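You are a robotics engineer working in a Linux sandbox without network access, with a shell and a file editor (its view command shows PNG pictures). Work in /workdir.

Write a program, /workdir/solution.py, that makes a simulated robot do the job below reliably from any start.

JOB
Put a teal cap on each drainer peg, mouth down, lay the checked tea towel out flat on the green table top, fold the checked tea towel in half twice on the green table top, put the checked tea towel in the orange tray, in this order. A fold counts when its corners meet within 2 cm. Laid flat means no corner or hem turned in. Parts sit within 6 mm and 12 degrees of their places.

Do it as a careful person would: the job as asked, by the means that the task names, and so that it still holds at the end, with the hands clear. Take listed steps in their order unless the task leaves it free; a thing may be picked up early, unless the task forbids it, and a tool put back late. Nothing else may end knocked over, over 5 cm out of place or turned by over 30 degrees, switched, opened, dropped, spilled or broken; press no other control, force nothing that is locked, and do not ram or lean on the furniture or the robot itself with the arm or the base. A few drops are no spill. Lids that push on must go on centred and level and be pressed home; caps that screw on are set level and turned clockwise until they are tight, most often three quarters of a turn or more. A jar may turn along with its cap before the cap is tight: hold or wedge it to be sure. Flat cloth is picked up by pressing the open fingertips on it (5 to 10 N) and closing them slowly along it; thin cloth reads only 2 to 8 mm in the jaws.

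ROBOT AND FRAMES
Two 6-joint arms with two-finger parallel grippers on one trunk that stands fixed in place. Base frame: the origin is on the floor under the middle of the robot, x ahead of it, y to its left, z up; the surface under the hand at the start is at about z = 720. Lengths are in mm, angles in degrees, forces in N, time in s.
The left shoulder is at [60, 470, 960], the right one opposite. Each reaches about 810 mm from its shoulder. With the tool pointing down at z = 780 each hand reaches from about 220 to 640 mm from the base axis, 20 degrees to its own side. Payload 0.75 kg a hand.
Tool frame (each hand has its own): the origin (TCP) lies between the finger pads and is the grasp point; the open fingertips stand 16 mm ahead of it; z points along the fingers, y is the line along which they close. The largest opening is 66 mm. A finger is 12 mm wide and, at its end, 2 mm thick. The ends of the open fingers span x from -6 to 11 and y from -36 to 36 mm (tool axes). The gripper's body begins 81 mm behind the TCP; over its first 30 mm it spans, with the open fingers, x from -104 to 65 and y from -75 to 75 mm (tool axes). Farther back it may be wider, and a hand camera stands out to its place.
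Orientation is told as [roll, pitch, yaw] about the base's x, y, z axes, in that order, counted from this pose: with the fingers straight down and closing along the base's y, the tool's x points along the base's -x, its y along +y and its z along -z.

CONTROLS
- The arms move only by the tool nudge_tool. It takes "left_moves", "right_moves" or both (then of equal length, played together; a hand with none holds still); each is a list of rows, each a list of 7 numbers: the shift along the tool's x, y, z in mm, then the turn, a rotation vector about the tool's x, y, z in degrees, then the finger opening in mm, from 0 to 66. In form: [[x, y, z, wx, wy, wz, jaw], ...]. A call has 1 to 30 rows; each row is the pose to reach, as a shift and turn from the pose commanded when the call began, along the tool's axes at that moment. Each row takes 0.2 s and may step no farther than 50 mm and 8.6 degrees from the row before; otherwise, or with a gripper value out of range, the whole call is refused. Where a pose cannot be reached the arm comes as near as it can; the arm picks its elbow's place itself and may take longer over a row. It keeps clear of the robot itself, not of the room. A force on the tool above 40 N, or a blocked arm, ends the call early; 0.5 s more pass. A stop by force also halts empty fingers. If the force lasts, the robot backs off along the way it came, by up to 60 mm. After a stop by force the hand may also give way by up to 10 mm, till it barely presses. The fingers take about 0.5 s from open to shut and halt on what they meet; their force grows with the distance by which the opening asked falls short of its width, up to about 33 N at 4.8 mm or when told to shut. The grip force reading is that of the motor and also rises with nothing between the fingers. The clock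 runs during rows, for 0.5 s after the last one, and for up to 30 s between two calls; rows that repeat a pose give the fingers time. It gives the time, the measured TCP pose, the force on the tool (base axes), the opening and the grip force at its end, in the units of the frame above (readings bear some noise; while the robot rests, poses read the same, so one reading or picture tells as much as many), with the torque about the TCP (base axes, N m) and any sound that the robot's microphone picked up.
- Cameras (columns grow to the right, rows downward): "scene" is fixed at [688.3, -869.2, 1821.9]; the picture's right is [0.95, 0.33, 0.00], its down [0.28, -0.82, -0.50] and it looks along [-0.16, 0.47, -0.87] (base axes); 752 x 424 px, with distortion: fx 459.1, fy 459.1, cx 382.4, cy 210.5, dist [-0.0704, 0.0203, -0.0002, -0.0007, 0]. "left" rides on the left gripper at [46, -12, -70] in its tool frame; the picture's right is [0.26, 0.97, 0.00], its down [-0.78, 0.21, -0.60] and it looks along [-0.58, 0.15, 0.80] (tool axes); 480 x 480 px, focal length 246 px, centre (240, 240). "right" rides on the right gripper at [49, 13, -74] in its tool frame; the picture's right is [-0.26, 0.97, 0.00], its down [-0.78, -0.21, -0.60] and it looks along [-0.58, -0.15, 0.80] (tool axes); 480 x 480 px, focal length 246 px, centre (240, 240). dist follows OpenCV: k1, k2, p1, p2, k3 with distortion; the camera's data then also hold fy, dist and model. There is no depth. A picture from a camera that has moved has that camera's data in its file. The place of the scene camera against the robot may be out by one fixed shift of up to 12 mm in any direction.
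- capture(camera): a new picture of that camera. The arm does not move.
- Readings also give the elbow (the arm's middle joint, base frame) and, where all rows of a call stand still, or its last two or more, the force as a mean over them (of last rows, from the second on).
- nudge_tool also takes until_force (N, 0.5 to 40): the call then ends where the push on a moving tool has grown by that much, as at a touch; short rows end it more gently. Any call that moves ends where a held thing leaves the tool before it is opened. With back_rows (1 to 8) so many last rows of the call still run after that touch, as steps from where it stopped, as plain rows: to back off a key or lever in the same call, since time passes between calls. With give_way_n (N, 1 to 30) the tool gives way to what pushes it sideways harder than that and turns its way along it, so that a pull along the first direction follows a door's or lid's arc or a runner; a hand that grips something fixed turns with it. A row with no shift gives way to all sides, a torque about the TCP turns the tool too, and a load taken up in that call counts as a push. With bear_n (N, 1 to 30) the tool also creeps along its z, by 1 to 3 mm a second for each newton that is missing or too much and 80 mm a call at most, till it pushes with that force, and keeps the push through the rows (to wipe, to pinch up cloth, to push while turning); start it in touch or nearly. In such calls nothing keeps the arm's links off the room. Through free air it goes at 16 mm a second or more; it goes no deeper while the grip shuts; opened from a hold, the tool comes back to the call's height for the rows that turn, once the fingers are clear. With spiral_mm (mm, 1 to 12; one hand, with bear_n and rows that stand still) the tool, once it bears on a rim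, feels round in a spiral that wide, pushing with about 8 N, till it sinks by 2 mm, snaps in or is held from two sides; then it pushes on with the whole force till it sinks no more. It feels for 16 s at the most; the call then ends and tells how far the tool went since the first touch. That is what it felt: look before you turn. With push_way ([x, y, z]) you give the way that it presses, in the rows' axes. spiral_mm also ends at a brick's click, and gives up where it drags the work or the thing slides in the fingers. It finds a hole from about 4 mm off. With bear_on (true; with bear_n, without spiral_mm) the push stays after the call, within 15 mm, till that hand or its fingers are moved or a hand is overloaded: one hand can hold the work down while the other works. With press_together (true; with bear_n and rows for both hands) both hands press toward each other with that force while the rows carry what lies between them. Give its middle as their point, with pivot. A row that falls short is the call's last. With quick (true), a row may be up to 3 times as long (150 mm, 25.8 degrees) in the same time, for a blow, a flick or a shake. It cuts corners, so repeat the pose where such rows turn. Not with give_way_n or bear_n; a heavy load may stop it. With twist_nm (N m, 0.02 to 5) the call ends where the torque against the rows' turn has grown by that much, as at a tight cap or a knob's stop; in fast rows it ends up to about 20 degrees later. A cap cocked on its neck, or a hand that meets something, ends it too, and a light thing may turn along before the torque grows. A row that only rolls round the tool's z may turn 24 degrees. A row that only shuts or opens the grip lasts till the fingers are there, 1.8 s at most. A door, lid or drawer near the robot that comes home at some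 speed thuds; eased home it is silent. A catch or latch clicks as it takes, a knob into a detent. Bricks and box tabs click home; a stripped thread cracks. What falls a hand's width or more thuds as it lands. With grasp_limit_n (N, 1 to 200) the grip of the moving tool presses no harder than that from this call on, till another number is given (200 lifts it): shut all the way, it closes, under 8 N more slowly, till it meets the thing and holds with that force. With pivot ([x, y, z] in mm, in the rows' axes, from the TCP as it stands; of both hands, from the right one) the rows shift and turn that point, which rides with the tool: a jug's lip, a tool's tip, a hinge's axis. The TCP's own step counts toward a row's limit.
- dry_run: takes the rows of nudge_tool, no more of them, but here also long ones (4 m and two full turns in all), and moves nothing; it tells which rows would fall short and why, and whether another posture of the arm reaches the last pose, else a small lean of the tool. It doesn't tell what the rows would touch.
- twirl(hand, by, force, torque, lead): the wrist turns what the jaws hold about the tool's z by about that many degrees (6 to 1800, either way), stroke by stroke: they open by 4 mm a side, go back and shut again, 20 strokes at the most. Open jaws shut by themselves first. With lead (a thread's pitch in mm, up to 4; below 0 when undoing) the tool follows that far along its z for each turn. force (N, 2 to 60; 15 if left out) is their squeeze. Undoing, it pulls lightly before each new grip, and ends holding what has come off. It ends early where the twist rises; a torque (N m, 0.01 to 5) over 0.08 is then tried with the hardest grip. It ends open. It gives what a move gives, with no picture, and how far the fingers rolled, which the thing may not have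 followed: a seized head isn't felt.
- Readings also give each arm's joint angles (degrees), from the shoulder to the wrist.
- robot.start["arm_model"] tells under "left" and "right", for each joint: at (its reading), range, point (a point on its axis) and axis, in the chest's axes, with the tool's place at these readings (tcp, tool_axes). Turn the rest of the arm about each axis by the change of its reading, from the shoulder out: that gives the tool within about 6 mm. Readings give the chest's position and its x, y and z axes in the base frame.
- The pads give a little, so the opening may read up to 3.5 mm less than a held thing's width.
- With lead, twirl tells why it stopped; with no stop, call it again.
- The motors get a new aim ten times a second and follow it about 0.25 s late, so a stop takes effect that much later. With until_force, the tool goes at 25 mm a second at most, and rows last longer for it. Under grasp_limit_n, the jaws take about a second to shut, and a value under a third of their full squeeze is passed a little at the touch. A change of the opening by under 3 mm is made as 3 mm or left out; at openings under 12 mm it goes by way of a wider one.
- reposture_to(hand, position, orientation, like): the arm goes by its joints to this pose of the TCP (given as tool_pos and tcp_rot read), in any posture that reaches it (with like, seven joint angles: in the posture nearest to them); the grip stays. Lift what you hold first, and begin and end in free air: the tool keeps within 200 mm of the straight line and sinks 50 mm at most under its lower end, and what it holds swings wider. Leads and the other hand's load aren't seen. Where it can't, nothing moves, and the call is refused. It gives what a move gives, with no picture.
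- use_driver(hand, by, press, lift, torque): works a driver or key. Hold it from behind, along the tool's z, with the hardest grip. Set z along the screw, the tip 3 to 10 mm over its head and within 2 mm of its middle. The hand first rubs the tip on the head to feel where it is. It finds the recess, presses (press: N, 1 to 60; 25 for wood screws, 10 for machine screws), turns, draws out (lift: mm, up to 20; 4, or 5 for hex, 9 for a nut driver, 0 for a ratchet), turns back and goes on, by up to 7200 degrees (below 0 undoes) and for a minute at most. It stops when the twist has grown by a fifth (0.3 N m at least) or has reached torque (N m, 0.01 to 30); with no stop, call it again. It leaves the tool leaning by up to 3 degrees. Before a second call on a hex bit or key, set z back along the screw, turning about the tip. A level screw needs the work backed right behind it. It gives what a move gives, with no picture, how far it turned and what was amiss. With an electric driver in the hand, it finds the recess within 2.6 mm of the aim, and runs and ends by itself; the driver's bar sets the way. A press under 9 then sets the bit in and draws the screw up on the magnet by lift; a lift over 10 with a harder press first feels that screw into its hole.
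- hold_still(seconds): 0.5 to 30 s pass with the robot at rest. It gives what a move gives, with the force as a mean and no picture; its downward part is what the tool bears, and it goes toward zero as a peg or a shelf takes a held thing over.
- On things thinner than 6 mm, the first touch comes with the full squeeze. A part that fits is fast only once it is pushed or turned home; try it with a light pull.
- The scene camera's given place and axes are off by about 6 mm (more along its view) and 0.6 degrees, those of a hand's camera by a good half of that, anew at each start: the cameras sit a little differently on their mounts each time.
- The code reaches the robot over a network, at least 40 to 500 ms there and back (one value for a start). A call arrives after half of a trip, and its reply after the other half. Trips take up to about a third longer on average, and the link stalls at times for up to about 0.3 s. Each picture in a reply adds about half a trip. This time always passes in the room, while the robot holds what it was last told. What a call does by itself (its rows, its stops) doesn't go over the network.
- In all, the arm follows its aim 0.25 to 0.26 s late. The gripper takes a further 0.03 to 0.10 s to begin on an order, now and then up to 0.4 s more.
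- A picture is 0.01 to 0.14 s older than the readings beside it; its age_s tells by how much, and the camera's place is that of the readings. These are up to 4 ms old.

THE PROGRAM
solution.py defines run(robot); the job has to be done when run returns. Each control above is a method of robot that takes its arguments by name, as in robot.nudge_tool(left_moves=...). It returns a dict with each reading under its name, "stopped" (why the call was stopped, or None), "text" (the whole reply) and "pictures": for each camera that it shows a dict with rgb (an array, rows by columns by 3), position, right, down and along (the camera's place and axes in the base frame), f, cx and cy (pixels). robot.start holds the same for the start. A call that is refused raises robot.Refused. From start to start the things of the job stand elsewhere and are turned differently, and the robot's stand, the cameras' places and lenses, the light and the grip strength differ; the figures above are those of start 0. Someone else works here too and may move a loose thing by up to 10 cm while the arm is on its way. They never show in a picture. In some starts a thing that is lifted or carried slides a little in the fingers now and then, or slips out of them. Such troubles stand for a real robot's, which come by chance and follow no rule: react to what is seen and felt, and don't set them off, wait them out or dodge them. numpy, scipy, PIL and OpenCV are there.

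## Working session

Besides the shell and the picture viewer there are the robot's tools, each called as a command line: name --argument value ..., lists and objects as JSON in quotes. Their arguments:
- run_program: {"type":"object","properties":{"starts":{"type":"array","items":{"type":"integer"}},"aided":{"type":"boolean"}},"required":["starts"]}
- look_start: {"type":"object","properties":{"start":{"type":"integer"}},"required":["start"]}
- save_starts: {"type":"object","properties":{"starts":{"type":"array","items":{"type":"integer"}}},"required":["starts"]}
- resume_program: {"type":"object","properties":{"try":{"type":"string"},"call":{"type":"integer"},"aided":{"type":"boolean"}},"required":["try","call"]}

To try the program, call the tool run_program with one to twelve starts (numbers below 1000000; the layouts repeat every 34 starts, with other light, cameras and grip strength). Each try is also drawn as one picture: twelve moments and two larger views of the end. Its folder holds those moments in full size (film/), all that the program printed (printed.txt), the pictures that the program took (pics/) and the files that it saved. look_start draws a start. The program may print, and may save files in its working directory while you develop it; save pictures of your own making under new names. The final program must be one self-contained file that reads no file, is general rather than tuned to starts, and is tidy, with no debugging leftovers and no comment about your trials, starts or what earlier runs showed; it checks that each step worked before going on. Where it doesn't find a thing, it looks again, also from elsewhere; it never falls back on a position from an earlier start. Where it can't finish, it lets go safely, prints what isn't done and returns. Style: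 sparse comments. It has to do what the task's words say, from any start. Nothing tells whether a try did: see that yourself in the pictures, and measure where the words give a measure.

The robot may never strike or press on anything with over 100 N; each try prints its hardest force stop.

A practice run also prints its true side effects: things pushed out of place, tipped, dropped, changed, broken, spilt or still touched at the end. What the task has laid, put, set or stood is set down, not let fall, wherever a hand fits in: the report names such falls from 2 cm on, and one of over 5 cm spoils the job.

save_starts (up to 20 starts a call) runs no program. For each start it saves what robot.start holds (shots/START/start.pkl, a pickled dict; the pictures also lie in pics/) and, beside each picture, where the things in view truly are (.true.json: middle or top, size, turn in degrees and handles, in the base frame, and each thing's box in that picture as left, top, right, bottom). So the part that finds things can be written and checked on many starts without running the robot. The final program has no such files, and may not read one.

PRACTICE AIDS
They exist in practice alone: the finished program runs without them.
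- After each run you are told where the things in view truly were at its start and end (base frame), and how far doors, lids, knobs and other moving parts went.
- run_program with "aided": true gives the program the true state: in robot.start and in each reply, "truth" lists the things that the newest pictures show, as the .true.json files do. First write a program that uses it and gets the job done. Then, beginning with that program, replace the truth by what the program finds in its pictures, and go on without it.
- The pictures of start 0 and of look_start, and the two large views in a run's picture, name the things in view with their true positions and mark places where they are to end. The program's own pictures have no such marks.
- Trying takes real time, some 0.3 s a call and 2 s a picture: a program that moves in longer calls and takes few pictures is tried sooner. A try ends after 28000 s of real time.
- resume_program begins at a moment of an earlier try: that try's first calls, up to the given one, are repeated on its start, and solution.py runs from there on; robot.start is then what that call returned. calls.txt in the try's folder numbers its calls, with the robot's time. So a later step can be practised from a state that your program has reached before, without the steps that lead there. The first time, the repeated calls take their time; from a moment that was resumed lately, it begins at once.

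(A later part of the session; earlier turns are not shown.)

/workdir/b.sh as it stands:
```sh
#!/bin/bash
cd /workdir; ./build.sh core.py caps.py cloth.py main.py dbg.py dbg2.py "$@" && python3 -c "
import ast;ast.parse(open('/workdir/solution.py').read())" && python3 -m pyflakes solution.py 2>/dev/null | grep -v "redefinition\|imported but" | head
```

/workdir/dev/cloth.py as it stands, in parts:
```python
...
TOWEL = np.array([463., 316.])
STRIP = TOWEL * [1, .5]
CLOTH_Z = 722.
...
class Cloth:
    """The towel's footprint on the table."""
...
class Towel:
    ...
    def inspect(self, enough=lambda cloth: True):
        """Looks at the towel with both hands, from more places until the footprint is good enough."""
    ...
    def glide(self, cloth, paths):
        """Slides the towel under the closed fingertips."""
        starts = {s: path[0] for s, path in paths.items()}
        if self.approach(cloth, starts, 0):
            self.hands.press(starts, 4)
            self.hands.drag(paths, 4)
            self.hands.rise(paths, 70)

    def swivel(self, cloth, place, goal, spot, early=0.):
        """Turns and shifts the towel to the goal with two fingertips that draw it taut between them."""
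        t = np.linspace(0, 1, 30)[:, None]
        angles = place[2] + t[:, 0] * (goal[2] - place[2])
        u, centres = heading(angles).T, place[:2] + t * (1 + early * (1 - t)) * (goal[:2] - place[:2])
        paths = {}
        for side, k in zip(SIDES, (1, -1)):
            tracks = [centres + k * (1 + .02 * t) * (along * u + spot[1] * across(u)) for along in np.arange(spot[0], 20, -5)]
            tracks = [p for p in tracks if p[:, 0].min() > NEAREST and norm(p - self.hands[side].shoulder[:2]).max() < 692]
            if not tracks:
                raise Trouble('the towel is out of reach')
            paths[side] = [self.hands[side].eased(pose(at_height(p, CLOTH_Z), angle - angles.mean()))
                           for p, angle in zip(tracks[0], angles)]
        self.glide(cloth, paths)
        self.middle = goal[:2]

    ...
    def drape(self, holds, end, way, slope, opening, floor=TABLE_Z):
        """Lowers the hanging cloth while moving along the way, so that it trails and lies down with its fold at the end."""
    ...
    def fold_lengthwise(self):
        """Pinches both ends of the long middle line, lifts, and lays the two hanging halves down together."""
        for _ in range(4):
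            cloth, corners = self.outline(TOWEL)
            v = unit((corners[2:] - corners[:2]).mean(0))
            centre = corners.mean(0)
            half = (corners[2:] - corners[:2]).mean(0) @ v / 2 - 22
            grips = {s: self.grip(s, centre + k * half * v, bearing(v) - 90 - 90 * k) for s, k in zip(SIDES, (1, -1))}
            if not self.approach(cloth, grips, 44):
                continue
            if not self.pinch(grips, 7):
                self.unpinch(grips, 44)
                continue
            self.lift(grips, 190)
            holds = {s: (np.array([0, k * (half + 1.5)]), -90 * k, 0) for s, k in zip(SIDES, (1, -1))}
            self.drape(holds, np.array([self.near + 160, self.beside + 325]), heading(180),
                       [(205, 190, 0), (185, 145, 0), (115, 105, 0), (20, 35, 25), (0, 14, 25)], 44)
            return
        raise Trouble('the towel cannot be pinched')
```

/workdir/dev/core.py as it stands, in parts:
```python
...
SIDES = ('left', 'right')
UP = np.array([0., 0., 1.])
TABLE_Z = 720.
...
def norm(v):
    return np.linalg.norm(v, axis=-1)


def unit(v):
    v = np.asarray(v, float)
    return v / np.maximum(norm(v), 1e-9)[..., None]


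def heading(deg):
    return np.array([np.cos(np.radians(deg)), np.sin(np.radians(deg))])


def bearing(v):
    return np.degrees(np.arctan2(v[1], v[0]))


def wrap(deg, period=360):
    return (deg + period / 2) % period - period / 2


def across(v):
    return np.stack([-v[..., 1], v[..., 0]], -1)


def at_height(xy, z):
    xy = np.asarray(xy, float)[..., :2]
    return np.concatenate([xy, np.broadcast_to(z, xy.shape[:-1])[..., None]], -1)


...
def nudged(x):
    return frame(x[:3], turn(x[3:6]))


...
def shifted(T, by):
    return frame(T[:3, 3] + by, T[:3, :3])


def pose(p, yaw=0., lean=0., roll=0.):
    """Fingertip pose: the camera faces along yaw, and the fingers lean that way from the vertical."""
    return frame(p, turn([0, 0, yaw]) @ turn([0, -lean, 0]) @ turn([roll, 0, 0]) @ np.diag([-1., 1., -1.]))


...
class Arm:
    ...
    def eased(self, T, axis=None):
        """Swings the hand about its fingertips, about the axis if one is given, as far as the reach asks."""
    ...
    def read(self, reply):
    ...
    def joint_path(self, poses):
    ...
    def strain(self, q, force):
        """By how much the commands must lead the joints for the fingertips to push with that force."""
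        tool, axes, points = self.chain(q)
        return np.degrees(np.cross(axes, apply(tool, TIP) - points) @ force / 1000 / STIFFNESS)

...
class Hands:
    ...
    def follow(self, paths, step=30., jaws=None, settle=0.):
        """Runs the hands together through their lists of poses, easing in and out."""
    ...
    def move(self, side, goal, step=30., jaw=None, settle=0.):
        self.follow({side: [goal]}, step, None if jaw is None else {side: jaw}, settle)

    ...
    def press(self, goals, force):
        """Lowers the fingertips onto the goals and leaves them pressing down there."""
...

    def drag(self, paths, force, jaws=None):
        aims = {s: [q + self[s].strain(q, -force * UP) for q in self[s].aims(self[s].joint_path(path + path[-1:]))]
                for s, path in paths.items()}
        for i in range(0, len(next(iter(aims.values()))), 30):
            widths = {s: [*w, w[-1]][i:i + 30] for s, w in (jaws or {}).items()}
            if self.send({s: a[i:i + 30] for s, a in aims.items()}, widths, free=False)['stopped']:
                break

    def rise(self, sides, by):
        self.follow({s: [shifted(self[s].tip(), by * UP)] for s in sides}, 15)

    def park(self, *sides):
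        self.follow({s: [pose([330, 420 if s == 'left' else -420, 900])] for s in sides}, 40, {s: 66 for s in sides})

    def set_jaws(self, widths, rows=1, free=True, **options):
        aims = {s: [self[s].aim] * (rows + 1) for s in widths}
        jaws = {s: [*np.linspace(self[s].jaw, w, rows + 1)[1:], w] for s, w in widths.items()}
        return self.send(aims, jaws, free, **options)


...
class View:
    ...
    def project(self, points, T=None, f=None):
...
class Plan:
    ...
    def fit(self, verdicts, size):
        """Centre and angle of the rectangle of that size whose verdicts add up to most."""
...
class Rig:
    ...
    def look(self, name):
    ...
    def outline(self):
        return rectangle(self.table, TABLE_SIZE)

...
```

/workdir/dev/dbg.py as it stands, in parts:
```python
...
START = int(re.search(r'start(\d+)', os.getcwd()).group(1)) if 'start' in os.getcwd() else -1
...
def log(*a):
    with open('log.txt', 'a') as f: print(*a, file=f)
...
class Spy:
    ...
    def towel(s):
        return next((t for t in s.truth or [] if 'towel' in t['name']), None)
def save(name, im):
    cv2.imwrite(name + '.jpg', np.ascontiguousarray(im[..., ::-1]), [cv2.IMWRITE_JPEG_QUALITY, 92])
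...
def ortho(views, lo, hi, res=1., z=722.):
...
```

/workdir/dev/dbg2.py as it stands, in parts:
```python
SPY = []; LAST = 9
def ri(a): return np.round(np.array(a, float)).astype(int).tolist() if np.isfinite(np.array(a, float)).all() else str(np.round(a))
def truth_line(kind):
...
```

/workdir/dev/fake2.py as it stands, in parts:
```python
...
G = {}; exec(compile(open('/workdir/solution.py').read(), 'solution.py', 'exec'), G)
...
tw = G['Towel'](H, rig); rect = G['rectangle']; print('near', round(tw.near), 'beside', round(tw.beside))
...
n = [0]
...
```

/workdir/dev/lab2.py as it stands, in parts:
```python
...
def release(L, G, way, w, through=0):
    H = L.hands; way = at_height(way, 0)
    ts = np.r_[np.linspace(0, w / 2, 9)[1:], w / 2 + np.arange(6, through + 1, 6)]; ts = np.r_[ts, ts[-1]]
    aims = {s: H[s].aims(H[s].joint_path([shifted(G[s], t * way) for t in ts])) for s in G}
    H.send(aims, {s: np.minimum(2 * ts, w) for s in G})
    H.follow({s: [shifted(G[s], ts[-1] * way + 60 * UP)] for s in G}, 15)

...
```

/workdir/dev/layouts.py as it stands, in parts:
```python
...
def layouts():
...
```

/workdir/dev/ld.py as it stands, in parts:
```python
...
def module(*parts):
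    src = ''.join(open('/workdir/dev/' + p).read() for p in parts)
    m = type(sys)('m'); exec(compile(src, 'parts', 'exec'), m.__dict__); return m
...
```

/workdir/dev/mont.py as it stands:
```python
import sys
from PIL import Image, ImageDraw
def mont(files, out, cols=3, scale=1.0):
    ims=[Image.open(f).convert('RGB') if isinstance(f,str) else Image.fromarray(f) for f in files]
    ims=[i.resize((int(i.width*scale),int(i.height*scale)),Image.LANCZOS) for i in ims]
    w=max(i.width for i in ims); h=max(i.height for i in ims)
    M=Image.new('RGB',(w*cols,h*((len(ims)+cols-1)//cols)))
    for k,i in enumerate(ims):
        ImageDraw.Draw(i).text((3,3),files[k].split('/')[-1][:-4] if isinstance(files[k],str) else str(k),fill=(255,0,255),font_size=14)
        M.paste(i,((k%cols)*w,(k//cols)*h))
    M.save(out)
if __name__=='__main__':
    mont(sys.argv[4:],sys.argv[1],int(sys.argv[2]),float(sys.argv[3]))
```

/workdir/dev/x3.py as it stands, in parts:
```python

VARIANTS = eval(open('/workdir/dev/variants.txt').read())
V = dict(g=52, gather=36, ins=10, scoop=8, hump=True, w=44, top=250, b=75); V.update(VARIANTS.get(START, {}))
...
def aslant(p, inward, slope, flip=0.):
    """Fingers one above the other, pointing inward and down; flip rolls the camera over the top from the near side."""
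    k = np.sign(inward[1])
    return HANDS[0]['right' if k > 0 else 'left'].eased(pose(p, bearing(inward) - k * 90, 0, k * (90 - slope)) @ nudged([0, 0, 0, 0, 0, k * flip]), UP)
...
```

View /workdir/v/m.png

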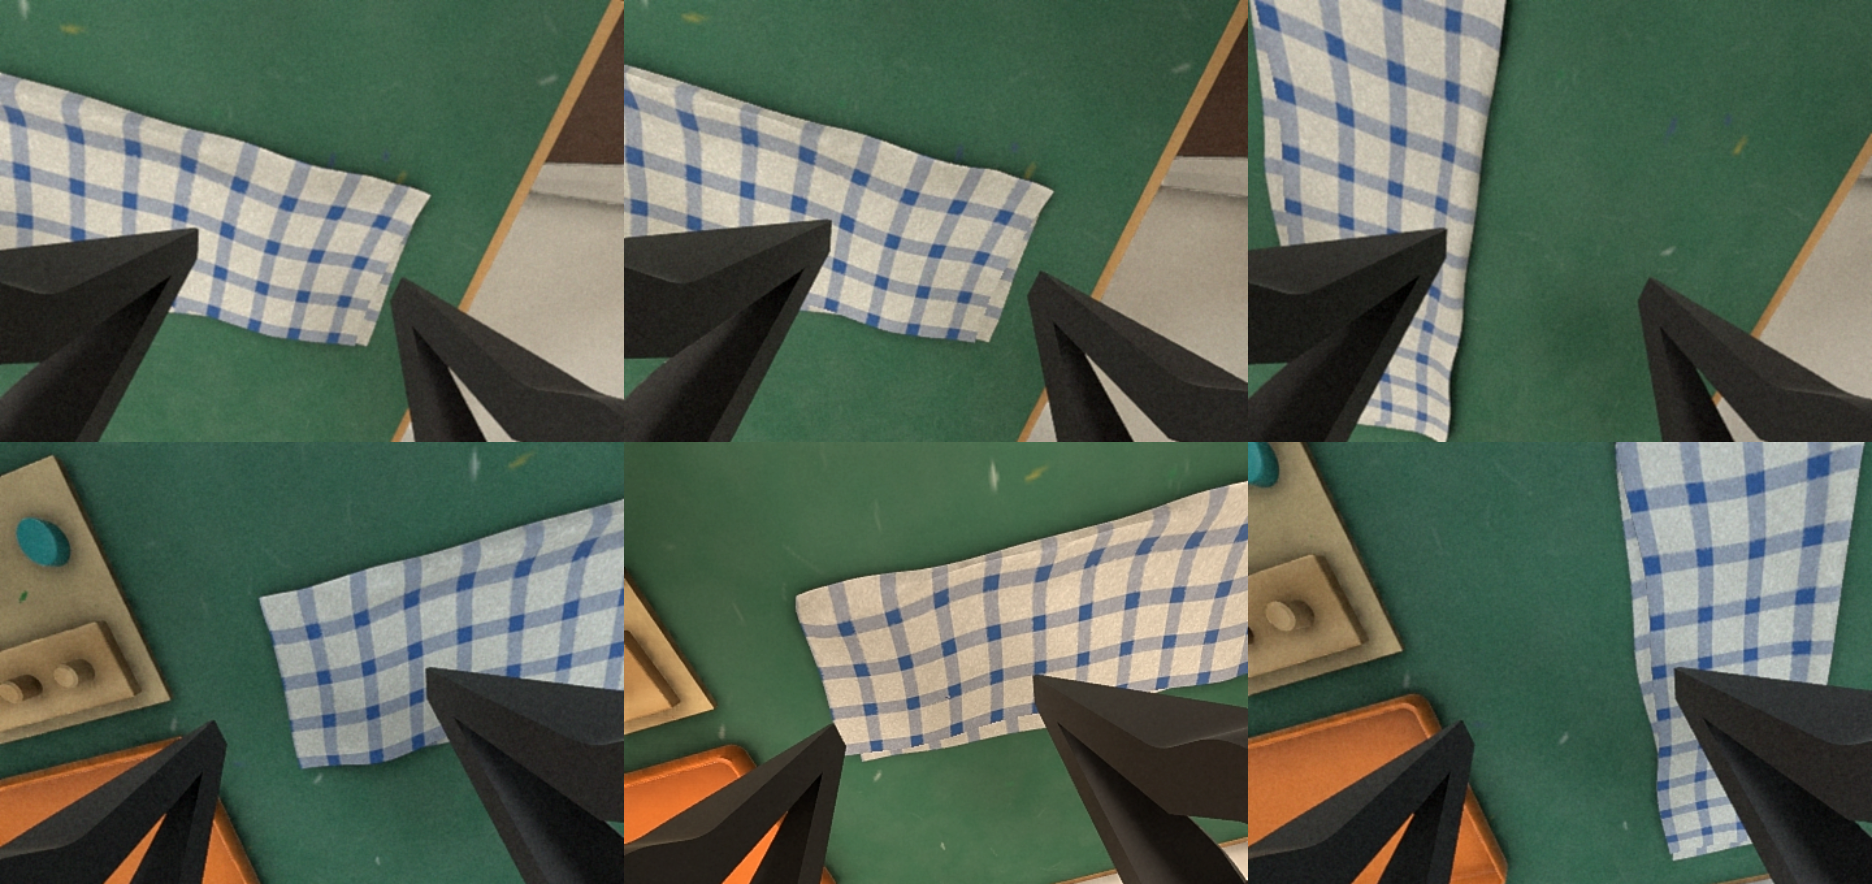

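```bash
cd /workdir
cat dev/fake2.py; cat dev/sw.py | head -50; cat dev/layouts.py | head -30
```

```text
# offline kinematic test of fold_across + put_in_tray with ideal perception. usage: fake2.py TRY [angle]
import sys, os, runpy, numpy as np, pickle, traceback
base = sys.argv[1]; ang = float(sys.argv[2]) if len(sys.argv) > 2 else 8
d = '/tmp/fake_start' + base.split('start')[-1]; os.makedirs(d, exist_ok=True); os.chdir(d); os.system('rm -f *.txt *.jpg')
G = {}; exec(compile(open('/workdir/solution.py').read(), 'solution.py', 'exec'), G)
R = G['load_rec']('/workdir/runs/%s/rec.pkl' % base)
class Fake:
    Refused = RuntimeError
    def __init__(s):
        s.old = R[:20]; s.start = R[0][2]; s.t = 0
        s.arms = {k: G['Arm'](k, s.start) for k in G['SIDES']}
        s.last = dict([r[2] for r in s.old if 'left_width' in r[2]][-1])
        for a in s.arms.values(): a.read(s.last)
        s.lo = {k: np.full(6, 999.) for k in s.arms}; s.hi = {k: np.full(6, -999.) for k in s.arms}
    def capture(s, camera): return [r[2] for r in s.old if r[1].get('camera') == camera][-1]
    def nudge_tool(s, **k):
        for side, a in s.arms.items():
            if side + '_moves' in k:
                T0 = a.chain(a.q)[0]; prev = np.zeros(6); assert len(k[side + '_moves']) <= 30; n = len(k[side + '_moves'])
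                for r in k[side + '_moves']:
                    assert np.linalg.norm(np.array(r[:3]) - prev[:3]) <= 50 and 0 <= r[6] <= 66, r
                    assert np.linalg.norm(G['rotvec'](G['turn'](prev[3:6]).T @ G['turn'](r[3:6]))) <= 8.6, r
                    prev = np.array(r[:6]); q0 = a.q; a.q = a.solve(T0 @ G['nudged'](r), a.q, True)
                    if np.abs(a.q - q0).max() > 22: print('fast joint', side, q0.round(), a.q.round())
                    s.lo[side] = np.minimum(s.lo[side], a.q); s.hi[side] = np.maximum(s.hi[side], a.q)
                s.last[side + '_joint angles'] = np.insert(a.q, 2, 0); s.last[side + '_tool_pos'] = a.chain(a.q)[0][:3, 3]; s.last[side + '_width'] = max(r[6], 2.3)
        s.t += .2 * n + .7; s.last['stopped'] = None; s.last['text'] = ''
        return dict(s.last)
F = Fake(); spy = G['Spy'](F); G['SPY'].append(spy); H = G['Hands'](spy); rig = G['Rig'](spy, H)
cache = '/tmp/cal_%s.pkl' % base
if os.path.exists(cache):
    x, rig.tray = pickle.load(open(cache, 'rb')); rig.unpack(x); spy.n = 19
    for a in H.arms.values(): a.read(F.last); a.aim = a.q.copy()
else:
    rig.survey(); pickle.dump((rig.packed(), rig.tray), open(cache, 'wb'))
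tw = G['Towel'](H, rig); rect = G['rectangle']; print('near', round(tw.near), 'beside', round(tw.beside))
class C:
    def __init__(s, p): s.p = np.array(p, float); s.points = s.p[None, :2]
    def fit(s, size): return s.p.copy()
    def change(s, o): return 0
state = [C([tw.near + 240, tw.beside + 325, 90])]
def inspect(self, *a):
    x, y = np.clip(state[0].p[0] - 60, 320, 480), state[0].p[1]
    H.follow({s: [H[s].eased(G['pose'](p, 0, -10))] for s, p in (('left', [x, y + 140, 900]), ('right', [x, min(y - 140, -60), 900]))}, 40); return state[0]
T = G['Towel']; T.inspect = inspect; T.glance = lambda s: state[0]
sw = T.swivel
def swivel(self, cloth, place, goal, *a):
    sw(self, cloth, place, goal, *a); state[0] = C(goal + [0, 0, ang - 8])
T.swivel = swivel
def outline(self, size, cloth=None):
    p = state[0].p; a = G['wrap'](p[2], 90); return state[0], rect([*p[:2], a], size if abs(p[2]) < 45 else size[::-1])
T.outline = outline
G['shot'] = G['top_shot'] = lambda *a, **k: None
n = [0]
def tc():
    n[0] += 1; return outline(0, G['STRIP'])[1] - [0 if n[0] == 1 else 160, 0]
G['true_corners'] = tc
try:
    tw.fold_across(); print('t', F.t); state[0] = C([440, tw.beside + 262, ang]); tw.put_in_tray(); print('t', F.t)
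except Exception: print(traceback.format_exc()[-700:])
for k in F.lo: print(k, F.lo[k].round(), F.hi[k].round())
from fem import *; from layouts import layouts
S=Sheet(463,316)
def R(a): a=np.radians(a); return np.array([[np.cos(a),-np.sin(a)],[np.sin(a),np.cos(a)]])
def ev(c,th,goal,a,b,prof,T=.1):
    out=[];reach=[0,0];xmin=1e3
    for t in np.linspace(0.02,.98,9):
        ang=th+t*(90-th); f,df=prof(t); p=c+f*(goal-c); v=R(-ang)@((goal-c)*df)
        out.append(int(S.two(a,b,v,np.radians(90-th),T)[0]))
        A,B=p+R(ang)@a,p+R(ang)@b
        reach=np.maximum(reach,[np.linalg.norm(A-[60,-470]),np.linalg.norm(B-[60,470])]); xmin=min(xmin,A[0],B[0])
    return out,reach.round().astype(int).tolist(),int(xmin)
lin=lambda t:(t,1); early=lambda t:(1-(1-t)**2,2*(1-t))
for s,near,bes,c,th in [layouts()[i] for i in (0,2,4,13,17,19,20,31)]:
    goal=np.array([near+200,bes+330.])
    for ay,b in ((-130,[160,110]),(-130,[170,40]),(-100,[170,100])):
        ax=max(-170,(280-c[0]+np.sin(np.radians(th))*ay)/np.cos(np.radians(th)))
        print(s,int(ax),ay,b,*[ev(c,th,goal,np.array([ax,ay]),np.array(b),p) for p in (early,)], max(ev(c,th,goal,np.array([ax,ay]),np.array(b),lin)[0]))
print('strip'); S=Sheet(463,158,10)
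for a in (110,130,150,170): print(a,S.two([a,0],[-a,0],[0,0],.01,.05)[0].round())
import json,glob,numpy as np
def layouts():
    out=[]
    for s in range(34):
        T={}
        for f in glob.glob(f'/workdir/shots/{s}/pics/*.true.json'):
            T.update({t['name']:t for t in json.load(open(f))['things']})
        C=np.array(T['checked tea towel']['own_corners']); b=T['draining board']['centre']
        v=(C[2]-C[1])[:2]; v/=np.linalg.norm(v); u=np.array([v[1],-v[0]]); c=(C[1]+C[2])[:2]/2-231.5*u
        out.append((s,int(b[0]-120),int(b[1]+150),c,np.degrees(np.arctan2(u[1],u[0]))))
    return out
if __name__=='__main__':
    for s,n,b,c,a in layouts(): print(s,(n,b),c.round().astype(int).tolist(),round(a),end=' | ')
```

```bash
cd /workdir && python3 - <<'E'
import re
p='dev/cloth.py'; s=open(p).read()
s=s.replace(".max() < 692]",".max() < 715]")
s=s.replace("""holds = {s: (np.array([0, k * (half + 1.5)]), -90 * k, 0) for s, k in zip(SIDES, (1, -1))}
            self.drape(holds, np.array([self.near + 160, self.beside + 325]), heading(180),
                       [(205, 190, 0), (185, 145, 0), (115, 105, 0), (20, 35, 25), (0, 14, 25)], 44)""",
"""holds = {s: (np.array([0, k * (half + V['stretch'])]), -90 * k, 0) for s, k in zip(SIDES, (1, -1))}
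            self.drape(holds, np.array([328., self.beside + 325]), heading(180),
                       [(275, 185, 0), (260, 162, 0), (150, 115, 5), (85, 80, 15), (20, 35, 25), (0, 14, 25)], 44)""")
open(p,'w').write(s)
p='dev/core.py'; s=open(p).read()
s=s.replace("""    def drag(self, paths, force, jaws=None):
        aims = {s: [q + self[s].strain(q, -force * UP) for q in self[s].aims(self[s].joint_path(path + path[-1:]))]
                for s, path in paths.items()}""","""    def drag(self, paths, forces, jaws=None):
        \"\"\"Runs the hands through one pose a row, each pressing down with its force.\"\"\"
        aims = {s: [q + self[s].strain(q, -forces[s] * UP) for q in self[s].aims(self[s].joint_path(path + path[-1:]))]
                for s, path in paths.items()}""")
open(p,'w').write(s)
p='dev/cloth.py'; s=open(p).read()
s=s.replace("self.hands.drag(paths, 4)","self.hands.drag(paths, dict.fromkeys(paths, 4))")
open(p,'w').write(s)
E
grep -n "drag(" dev/caps.py
cat > dev/x4.py <<'E'

VARIANTS = eval(open('/workdir/dev/variants.txt').read())
V = dict(g=52, span=66, gather=36, ins=12, scoop=12, slope=40, w=44, wl=44, top=250, b=75, stretch=1.5, rim=110, flip=170); V.update(VARIANTS.get(START, {}))
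SHOTS = []
def shot(rig, cam, at=None, r=80, say=None):
    v = rig.look(cam); im = v.rgb
    if at is not None:
        u, w = np.clip(v.project(np.array(at, float)).astype(int), 0, im.shape[1::-1]); im = cv2.copyMakeBorder(im, 200, 200, 200, 200, 0)[w + 200 - r:w + 200 + r, u + 200 - r:u + 200 + r]
    SHOTS.append(cv2.resize(np.clip(im * (85 / v.felt_bright), 0, 255).astype(np.uint8), (240, 240), interpolation=cv2.INTER_CUBIC if at is not None else cv2.INTER_AREA))
    save('strip', np.hstack(SHOTS))
    if say: log('   ', say, truth_line('towel'))
    return v
def top_shot(cloth, c):
    SHOTS.append(ortho(cloth.views, c - 160, c + 159.9, 320 / 240)[:240, :240]); save('strip', np.hstack(SHOTS))
def true_corners():
    return np.array(SPY[0].towel()['own_corners'])[:, :2]
def miss(H, *sides):
    return [ri(H[s].tip()[:3, 3] - H[s].goal[:3, 3]) + [round(H[s].force[2]), H[s].width] for s in sides]
def aslant(self, p, inward, slope, flip=0.):
    """Fingers one above the other, pointing inward and down; flip rolls the camera over the top from the near side."""
    k = np.sign(inward[1])
    return self.hands['right' if k > 0 else 'left'].eased(pose(p, bearing(inward) - k * 90, 0, k * (90 - slope)) @ nudged([0, 0, 0, 0, 0, k * flip]), UP)
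def slide_under(self, side, hem, inward, depth, opening, slope, clear=1.5):
    H = self.hands
    normal = at_height(inward * np.sin(np.radians(slope)), np.cos(np.radians(slope)))
    def at(d, h=0.):
        return self.aslant(at_height(hem + d * inward, TABLE_Z + h) + (opening / 2 + 2.5) * normal, inward, slope)
    H.follow({side: [at(-45, 60), at(-22, 9)]}, jaws={side: opening}, settle=2)
    H.press({side: at(-20)}, 2)
    b = miss(H, side); floor = H[side].tip()[2, 3] - H[side].goal[2, 3]
    H.move(side, at(-16, floor + 5), 4, settle=1.5)
    H.drag({side: [at(d, floor + h) for d, h in zip(np.linspace(-12, depth, 6), np.linspace(4.5, clear, 6))]}, {side: 0}); H[side].goal = at(depth, floor + clear)
    c = miss(H, side)
    shot(self.rig, side)
    log('    under', side, b, c)
    return H[side].goal
def clamp(self, side):
    H = self.hands
    H.set_jaws({side: 0}, 6, free=False, grasp_limit_n=200); H[side].jaw = 0
    log('    clamp', side, miss(H, side))
def far_end(self, views, angle):
    return [Cloth([v], self.rig, z).corners(angle)[i] for v, z, i in zip(views, (728, 723), (2, 1))]
def fold_across(self):
    H = self.hands; log('VARIANT', VARIANTS.get(START)); g = V['g']; aslant = self.aslant
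    goal = np.array([490, self.beside + 262, -2])
    for _ in range(4):
        cloth = self.inspect(); place = cloth.fit(STRIP); place[2] = wrap(place[2] - 45, 180) + 45
        if abs(place[2] - goal[2]) < 15 and norm(place[:2] - goal[:2]) < 35: break
        self.swivel(cloth, place, goal, (130, 40))
    cloth, corners = self.outline(STRIP, cloth); C0 = true_corners()
    u = unit(corners[1] - corners[0] + corners[2] - corners[3]); v = across(u)
    i = np.argsort(C0 @ u); off = corners[0] - C0[i[0]]
    log('    corners', ri(corners), 'off', ri(off), ri(corners[1] - C0[i[3]]))
    hem, crease = corners[0] + (g + 6) * u, corners[3] + g * u
    shift = at_height(V['gather'] / 2 * u, 0)
    H.move('right', aslant(at_height(hem - 70 * v, 860), v, 60), jaw=V['w'])
    hump = pose(at_height(hem + V['b'] * v, CLOTH_Z + 1), bearing(-v), 30)
    H.follow({'left': [shifted(hump, 80 * UP), shifted(hump, 10 * UP)]}, jaws={'left': V['span']}, settle=2)
    H.press({'left': hump}, 9)
    t = np.linspace(0, 1, 9)[1:]
    H.drag({'left': [shifted(hump, s * shift) for s in t]}, {'left': 9}, {'left': list(V['span'] - t * V['gather'])})
    under = self.slide_under('right', hem + shift[:2], v, V['ins'], V['w'], 45, 3)
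    H.drag({'left': [shifted(hump, (1 - s) * shift) for s in t], 'right': [shifted(under, -s * shift) for s in t]}, {'left': 9, 'right': 0}, {'left': list(V['span'] - (1 - t) * V['gather'])})
    H['right'].goal = shifted(under, -shift)
    self.clamp('right')
    H.rise(['left'], 60)
    H.move('left', aslant(at_height(crease + 50 * v, 850), -v, 60), 20, V['wl'])
    shot(self.rig, 'left', say='one')
    self.slide_under('left', crease, -v, V['scoop'], V['wl'], V['slope'])
    self.clamp('left')
    shot(self.rig, 'left')
    bites = {'left': -9, 'right': 19}
    def both(ends, way):
        return {s: [aslant(at_height(ends[s] + bites[s] * v + a * u, TABLE_Z + h + 3 * k), -k * v, slope, flip) for a, h, flip, slope in way]
                for s, k in zip(SIDES, (1, -1))}
    ends = {'left': crease, 'right': hem}
    pull = min(285 - hem[0], 0)
    H.follow(both(ends, [(0, 60, 15, 30), (pull / 2, 130, 50, 12), (pull, V['top'], 80, 0)]), 20)
    shot(self.rig, 'scene', [*hem + [60, 70], 830], say='top')
    s = pull + 463 - g - V['top'] + 45; c = s - 231; r = 231 - g - 7
    H.follow(both(ends, [(c + 10, r + 6, 100, 0), (c + r * .5, r * .87, 135, 0), (c + r * .82, r * .57, V['flip'], 10)]), 20)
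    shot(self.rig, 'scene', [*hem + [130, 70], 790])
    far = self.far_end([shot(self.rig, k) for k in SIDES], bearing(u))
    C = true_corners(); true = [corners[2] + (C - C0)[i[2:]].mean(0), C[i[3]] + off]
    log('    far', ri(far), 'true', ri(true), 'guess', ri(hem + s * u))
    far = [f if norm(f - t) < 25 else t for f, t in zip(far, true)]
    ends = {'left': far[0] - g * u, 'right': far[1] - (g + 6) * u}
    H.follow(both(ends, [(-8, 55, V['flip'], 20), (0, 24, V['flip'], 30)]), 12, settle=1.5)
    shot(self.rig, 'right', say='down')
    log('    miss', miss(H, *SIDES))
    H.set_jaws({s: 14 for s in SIDES}, 2)
    H.follow({s: [shifted(H[s].goal, at_height(k * 40 * v, 0)), shifted(H[s].goal, at_height(k * 75 * v, 70))] for s, k in zip(SIDES, (1, -1))}, 15)
    centre = (ends['left'] + ends['right']) / 2
    H.follow({s: [aslant(at_height(centre + k * 150 * v, 900), -k * v, slope, f) for f, slope in ((150, 45), (100, 65), (50, 70), (0, 70))] for s, k in zip(SIDES, (1, -1))})
    self.middle = centre - 60 * u
def put_in_tray(self):
    H = self.hands; tray = self.rig.tray; aslant = self.aslant
    cloth = self.inspect(); top_shot(cloth, cloth.points.mean(0))
    goal = np.array([tray[0] - 45, tray[1] + 150 + 265, 85])
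    for _ in range(3):
        place = cloth.fit(TOWEL / 2); place[2] = wrap(place[2] - 45, 180) + 45
        if abs(place[2] - goal[2]) < 15 and norm(place[:2] - goal[:2]) < 35: break
        self.swivel(cloth, place, goal, (75, 40))
        cloth = self.inspect()
    cloth, corners = self.outline(TOWEL / 2, cloth)
    v = unit(corners[3] - corners[0] + corners[2] - corners[1]); spot = corners[:2].mean(0)
    H.park('left')
    H.move('right', aslant(at_height(spot - 60 * v, 860), v, 60), jaw=50)
    tip = self.slide_under('right', spot, v, 16, 50, 42)[:3, 3]
    self.clamp('right')
    y = heading(90); o = tray[:2]; h = TABLE_Z + V['rim']
    H.follow({'right': [aslant(at_height(tip[:2] - 10 * v, 765), v, 45), aslant(at_height(o + 170 * y, h), y, 50), aslant(at_height(o + 60 * y, h), y, 52)]}, 15)
    shot(self.rig, 'scene', [*o + [0, 120], 750], say='over')
    H.follow({'right': [aslant(at_height(o - 30 * y, min(h, 800)), y, 52), aslant(at_height(o - 80 * y, 760), y, 55), aslant(at_height(o - 112 * y, 746), y, 58)]}, 12)
    H.set_jaws({'right': 14}, 2)
    H.follow({'right': [aslant(at_height(o - 135 * y, 775), y, 58), aslant(at_height(o - 150 * y, 850), y, 70)]}, 12)
    H.move('right', pose([*o - [120, 0], 930], 0, -5), 40, 66)
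    shot(self.rig, 'right')
for f in (aslant, slide_under, clamp, far_end, fold_across, put_in_tray): setattr(Towel, f.__name__, f)
E
cat > dev/variants.txt <<'E'
{1:dict(), 2:dict(stretch=4,rim=58), 3:dict(slope=35,wl=60,rim=170), 6:dict(stretch=4,scoop=18), 8:dict(g=40,span=50,gather=28,rim=58),
 10:dict(slope=45,stretch=4), 11:dict(g=40,span=50,gather=28,b=65,w=38,stretch=4,rim=170), 15:dict(slope=35,wl=60,scoop=18)}
E
./b.sh x4.py; sed -i "s/^G\['shot'\] = .*/G['shot'] = G['top_shot'] = lambda *a, **k: None; T.far_end = lambda *a: [np.full(2, np.nan)] * 2/" dev/fake2.py; for a in "027_start15 8" "027_start6 0" "027_start6 14"; do python3 dev/fake2.py $a; done
```

```text
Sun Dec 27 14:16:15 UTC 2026
near 213 beside -200
+ h + 3 * k), -k * v, slope, flip) for a, h, flip, slope in way]
                ~~~~~~^^^^^^^^^^^^^^^^^^^^^^^^^^^^^^^^^^^^^^^^^^^^^^^^^^^^^^^^^^^^^^^^^^^^^^^^^^^^^^^^^^^^^
  File "solution.py", line 1350, in aslant
    return self.hands['right' if k > 0 else 'left'].eased(pose(p, bearing(inward) - k * 90, 0, k * (90 - slope)) @ nudged([0, 0, 0, 0, 0, k * flip]), UP)
           ~~~~~~~~~~~~~~~~~~~~~~~~~~~~~~~~~~~~~~~~~~~~~~^^^^^^^^^^^^^^^^^^^^^^^^^^^^^^^^^^^^^^^^^^^^^^^^^^^^^^^^^^^^^^^^^^^^^^^^^^^^^^^^^^^^^^^^^^^^^^^^
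  File "solution.py", line 212, in eased
    raise Trouble('the %s hand cannot reach %s' % (self.side, T[:3, 3].round()))
Trouble: the right hand cannot reach [499. 154. 772.]

left [  17.    7.   48.    1.   23. -105.] [ 48.  65. 143. 120.  87.  97.]
right [  37.   16.   48.  -10.   26. -106.] [ 58.  64. 123. 144.  96. 108.]
near 258 beside -249
ution.py", line 1377, in fold_across
    self.swivel(cloth, place, goal, (130, 40))
    ~~~~~~~~~~~^^^^^^^^^^^^^^^^^^^^^^^^^^^^^^^
  File "/workdir/dev/fake2.py", line 48, in swivel
    sw(self, cloth, place, goal, *a); state[0] = C(goal + [0, 0, ang - 8])
    ~~^^^^^^^^^^^^^^^^^^^^^^^^^^^^^^
  File "solution.py", line 1063, in swivel
    paths[side] = [self.hands[side].eased(pose(at_height(p, CLOTH_Z), angle - angles.mean()))
                   ~~~~~~~~~~~~~~~~~~~~~~^^^^^^^^^^^^^^^^^^^^^^^^^^^^^^^^^^^^^^^^^^^^^^^^^^^^
  File "solution.py", line 212, in eased
    raise Trouble('the %s hand cannot reach %s' % (self.side, T[:3, 3].round()))
Trouble: the left hand cannot reach [624.  49. 722.]

left [31. 21. 74.  1. 55. 16.] [ 35.  31. 104.   6.  83.  28.]
right [  29.   23.   48.   -9.   65. -115.] [46. 45. 88.  4. 85. 43.]
near 258 beside -249
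ution.py", line 1377, in fold_across
    self.swivel(cloth, place, goal, (130, 40))
    ~~~~~~~~~~~^^^^^^^^^^^^^^^^^^^^^^^^^^^^^^^
  File "/workdir/dev/fake2.py", line 48, in swivel
    sw(self, cloth, place, goal, *a); state[0] = C(goal + [0, 0, ang - 8])
    ~~^^^^^^^^^^^^^^^^^^^^^^^^^^^^^^
  File "solution.py", line 1063, in swivel
    paths[side] = [self.hands[side].eased(pose(at_height(p, CLOTH_Z), angle - angles.mean()))
                   ~~~~~~~~~~~~~~~~~~~~~~^^^^^^^^^^^^^^^^^^^^^^^^^^^^^^^^^^^^^^^^^^^^^^^^^^^^
  File "solution.py", line 212, in eased
    raise Trouble('the %s hand cannot reach %s' % (self.side, T[:3, 3].round()))
Trouble: the left hand cannot reach [624.  49. 722.]

left [31. 21. 74.  1. 55. 16.] [ 35.  31. 104.   6.  83.  28.]
right [  29.   23.   48.   -9.   65. -115.] [46. 45. 88.  4. 85. 43.]
```

```bash
cd /workdir && sed -i 's/\.max() < 715\]/.max() < 692]/' dev/cloth.py && cat > dev/sw2.py <<'E'
import sys; sys.path.insert(0,'/workdir/dev')
from ld import *; from layouts import layouts
m=module('core.py'); heading,across,norm=m.heading,m.across,m.norm
SH={'left':np.array([60,470.]),'right':np.array([60,-470.])}
def sw(place,goal,spot,early):
    t=np.linspace(0,1,30)[:,None]; angles=place[2]+t[:,0]*(goal[2]-place[2]); u=heading(angles).T; c=place[:2]+t*(1+early*(1-t))*(goal[:2]-place[:2]); out=[]
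    for side,k in zip(('left','right'),(1,-1)):
        tr=[(a,c+k*(1+.02*t)*(a*u+spot[1]*across(u))) for a in np.arange(spot[0],20,-5)]
        ok=[a for a,p in tr if p[:,0].min()>278 and norm(p-SH[side]).max()<692]
        okx=[(a,int(norm(p-SH[side]).max())) for a,p in tr if p[:,0].min()>278]
        out.append(int(ok[0]) if ok else ('no',okx[:1]))
    return out
for s,near,bes,c,a in layouts():
    goal=np.array([near+200,bes+325,90.]); place=np.r_[c,m.wrap(a-50,180)+50]; r=''
    if place[2]<15 and (place[:2]-135*heading(place[2])-100*heading(place[2]+90))[0]<278:
        g=goal+[15,25,place[2]-50]; r=sw(place,g,(170,115),.5); p2=g
    else: p2=place
    print(s,near,bes,place.round().astype(int).tolist(),r,sw(p2,goal,(170,100),.8))
E
python3 dev/sw2.py
```

```text
0 258 -250 [444, 194, 6]  [170, 170]
1 208 -200 [416, 246, -22] [170, 100] [170, 170]
2 208 -200 [401, 274, -20] [170, ('no', [(np.int64(85), 700)])] [170, 170]
3 208 -200 [446, 206, -4]  [170, 160]
4 208 -200 [376, 235, -12] [170, 75] [170, 170]
5 258 -250 [499, 176, -7]  [170, 170]
6 258 -250 [447, 222, -22]  [170, 140]
7 208 -200 [376, 229, -9] [170, 80] [170, 170]
8 208 -200 [456, 223, -7]  [170, 165]
9 208 -200 [442, 206, -7]  [170, 150]
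10 258 -250 [436, 210, 4]  [170, 165]
11 258 -250 [493, 175, -6]  [170, 170]
12 258 -250 [422, 161, -14] [170, 115] [170, 170]
13 208 -250 [383, 171, 2] [170, 105] [170, 170]
14 258 -250 [474, 181, 7]  [170, 170]
15 208 -200 [464, 199, 2]  [170, 170]
16 258 -250 [443, 174, -21]  [170, 135]
17 258 -250 [499, 147, 1]  [170, 170]
18 258 -250 [447, 131, -6]  [170, 155]
19 258 -250 [494, 207, -4]  [170, 170]
20 208 -200 [426, 269, 5]  [170, 155]
21 208 -200 [430, 232, 2]  [170, 155]
22 258 -250 [451, 218, 6]  [170, 170]
23 208 -200 [403, 241, -18] [170, 90] [170, 170]
24 258 -250 [434, 216, -19] [170, 125] [170, 170]
25 208 -200 [386, 210, -10] [170, 85] [170, 170]
26 208 -200 [397, 247, -22] [170, 80] [170, 170]
27 208 -200 [387, 258, -5] [170, 95] [170, 170]
28 258 -250 [481, 173, 6]  [170, 170]
29 258 -250 [453, 214, -1]  [170, 170]
30 258 -250 [458, 206, -14]  [170, 160]
31 208 -200 [443, 266, -11]  [170, ('no', [(np.int64(145), 702)])]
32 258 -250 [459, 200, 0]  [170, 170]
33 258 -250 [460, 145, -12]  [170, 160]
```

```bash
cd /workdir && python3 - <<'E'
p='dev/cloth.py'; s=open(p).read()
s=s.replace("""            tracks = [centres + k * (1 + .02 * t) * (along * u + spot[1] * across(u)) for along in np.arange(spot[0], 20, -5)]
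""","""            spots = itertools.product(np.arange(spot[0], 20, -5), spot[1] * np.array([1, 1.12, 1.25, .8]))
            tracks = [centres + k * (1 + .02 * t) * (a * u + b * across(u))
                      for a, b in sorted(spots, key=lambda other: norm(np.subtract(other, spot)))]
""")
open(p,'w').write(s)
p='dev/fake2.py'; s=open(p).read()
s=s.replace("n[0] += 1; return outline(0, G['STRIP'])[1] - [0 if n[0] == 1 else 160, 0]","n[0] += 1; return outline(0, G['STRIP'])[1][[0, 1, 1, 0]] + [[0, 0], [-12, 0], [0, 0], [12, 0]] - [0 if n[0] == 1 else 200, 0]")
s=s.replace("C([tw.near + 240, tw.beside + 325, 90])","C([400, tw.beside + 325, 90])")
open(p,'w').write(s)
E
./b.sh x4.py;  for a in "027_start15 8" "027_start6 0" "027_start6 14"; do python3 dev/fake2.py $a; done
```

```text
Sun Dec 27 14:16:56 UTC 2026
near 213 beside -200
t 102.59999999999994
t 156.59999999999997
left [   9.   -8.   46.    1.   23. -107.] [ 48.  65. 142. 120.  88. 128.]
right [ -15.   16.   46.  -10.   26. -106.] [ 58.  66. 123. 144.  91. 148.]
near 258 beside -249
fast joint right [ 50.  14. 121.  41.  23.  20.] [ 49.  19. 121.  68.  20.  -7.]
fast joint right [ 49.  19. 121.  68.  20.  -7.] [ 48.  25. 120.  95.  22. -35.]
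t 97.29999999999997
t 152.1
left [ 11.  -8.  46.  -3.  26. -98.] [ 51.  66. 130. 107.  92. 137.]
right [ -17.   11.   46.  -11.   20. -115.] [ 57.  67. 129. 150.  90. 141.]
near 258 beside -249
t 95.99999999999997
t 147.29999999999998
left [ 11.  -8.  46.  -3.  20. -73.] [ 57.  66. 140. 140.  92. 135.]
right [ -17.   13.   46.  -11.   33. -115.] [ 57.  67. 131. 122.  90. 142.]
```

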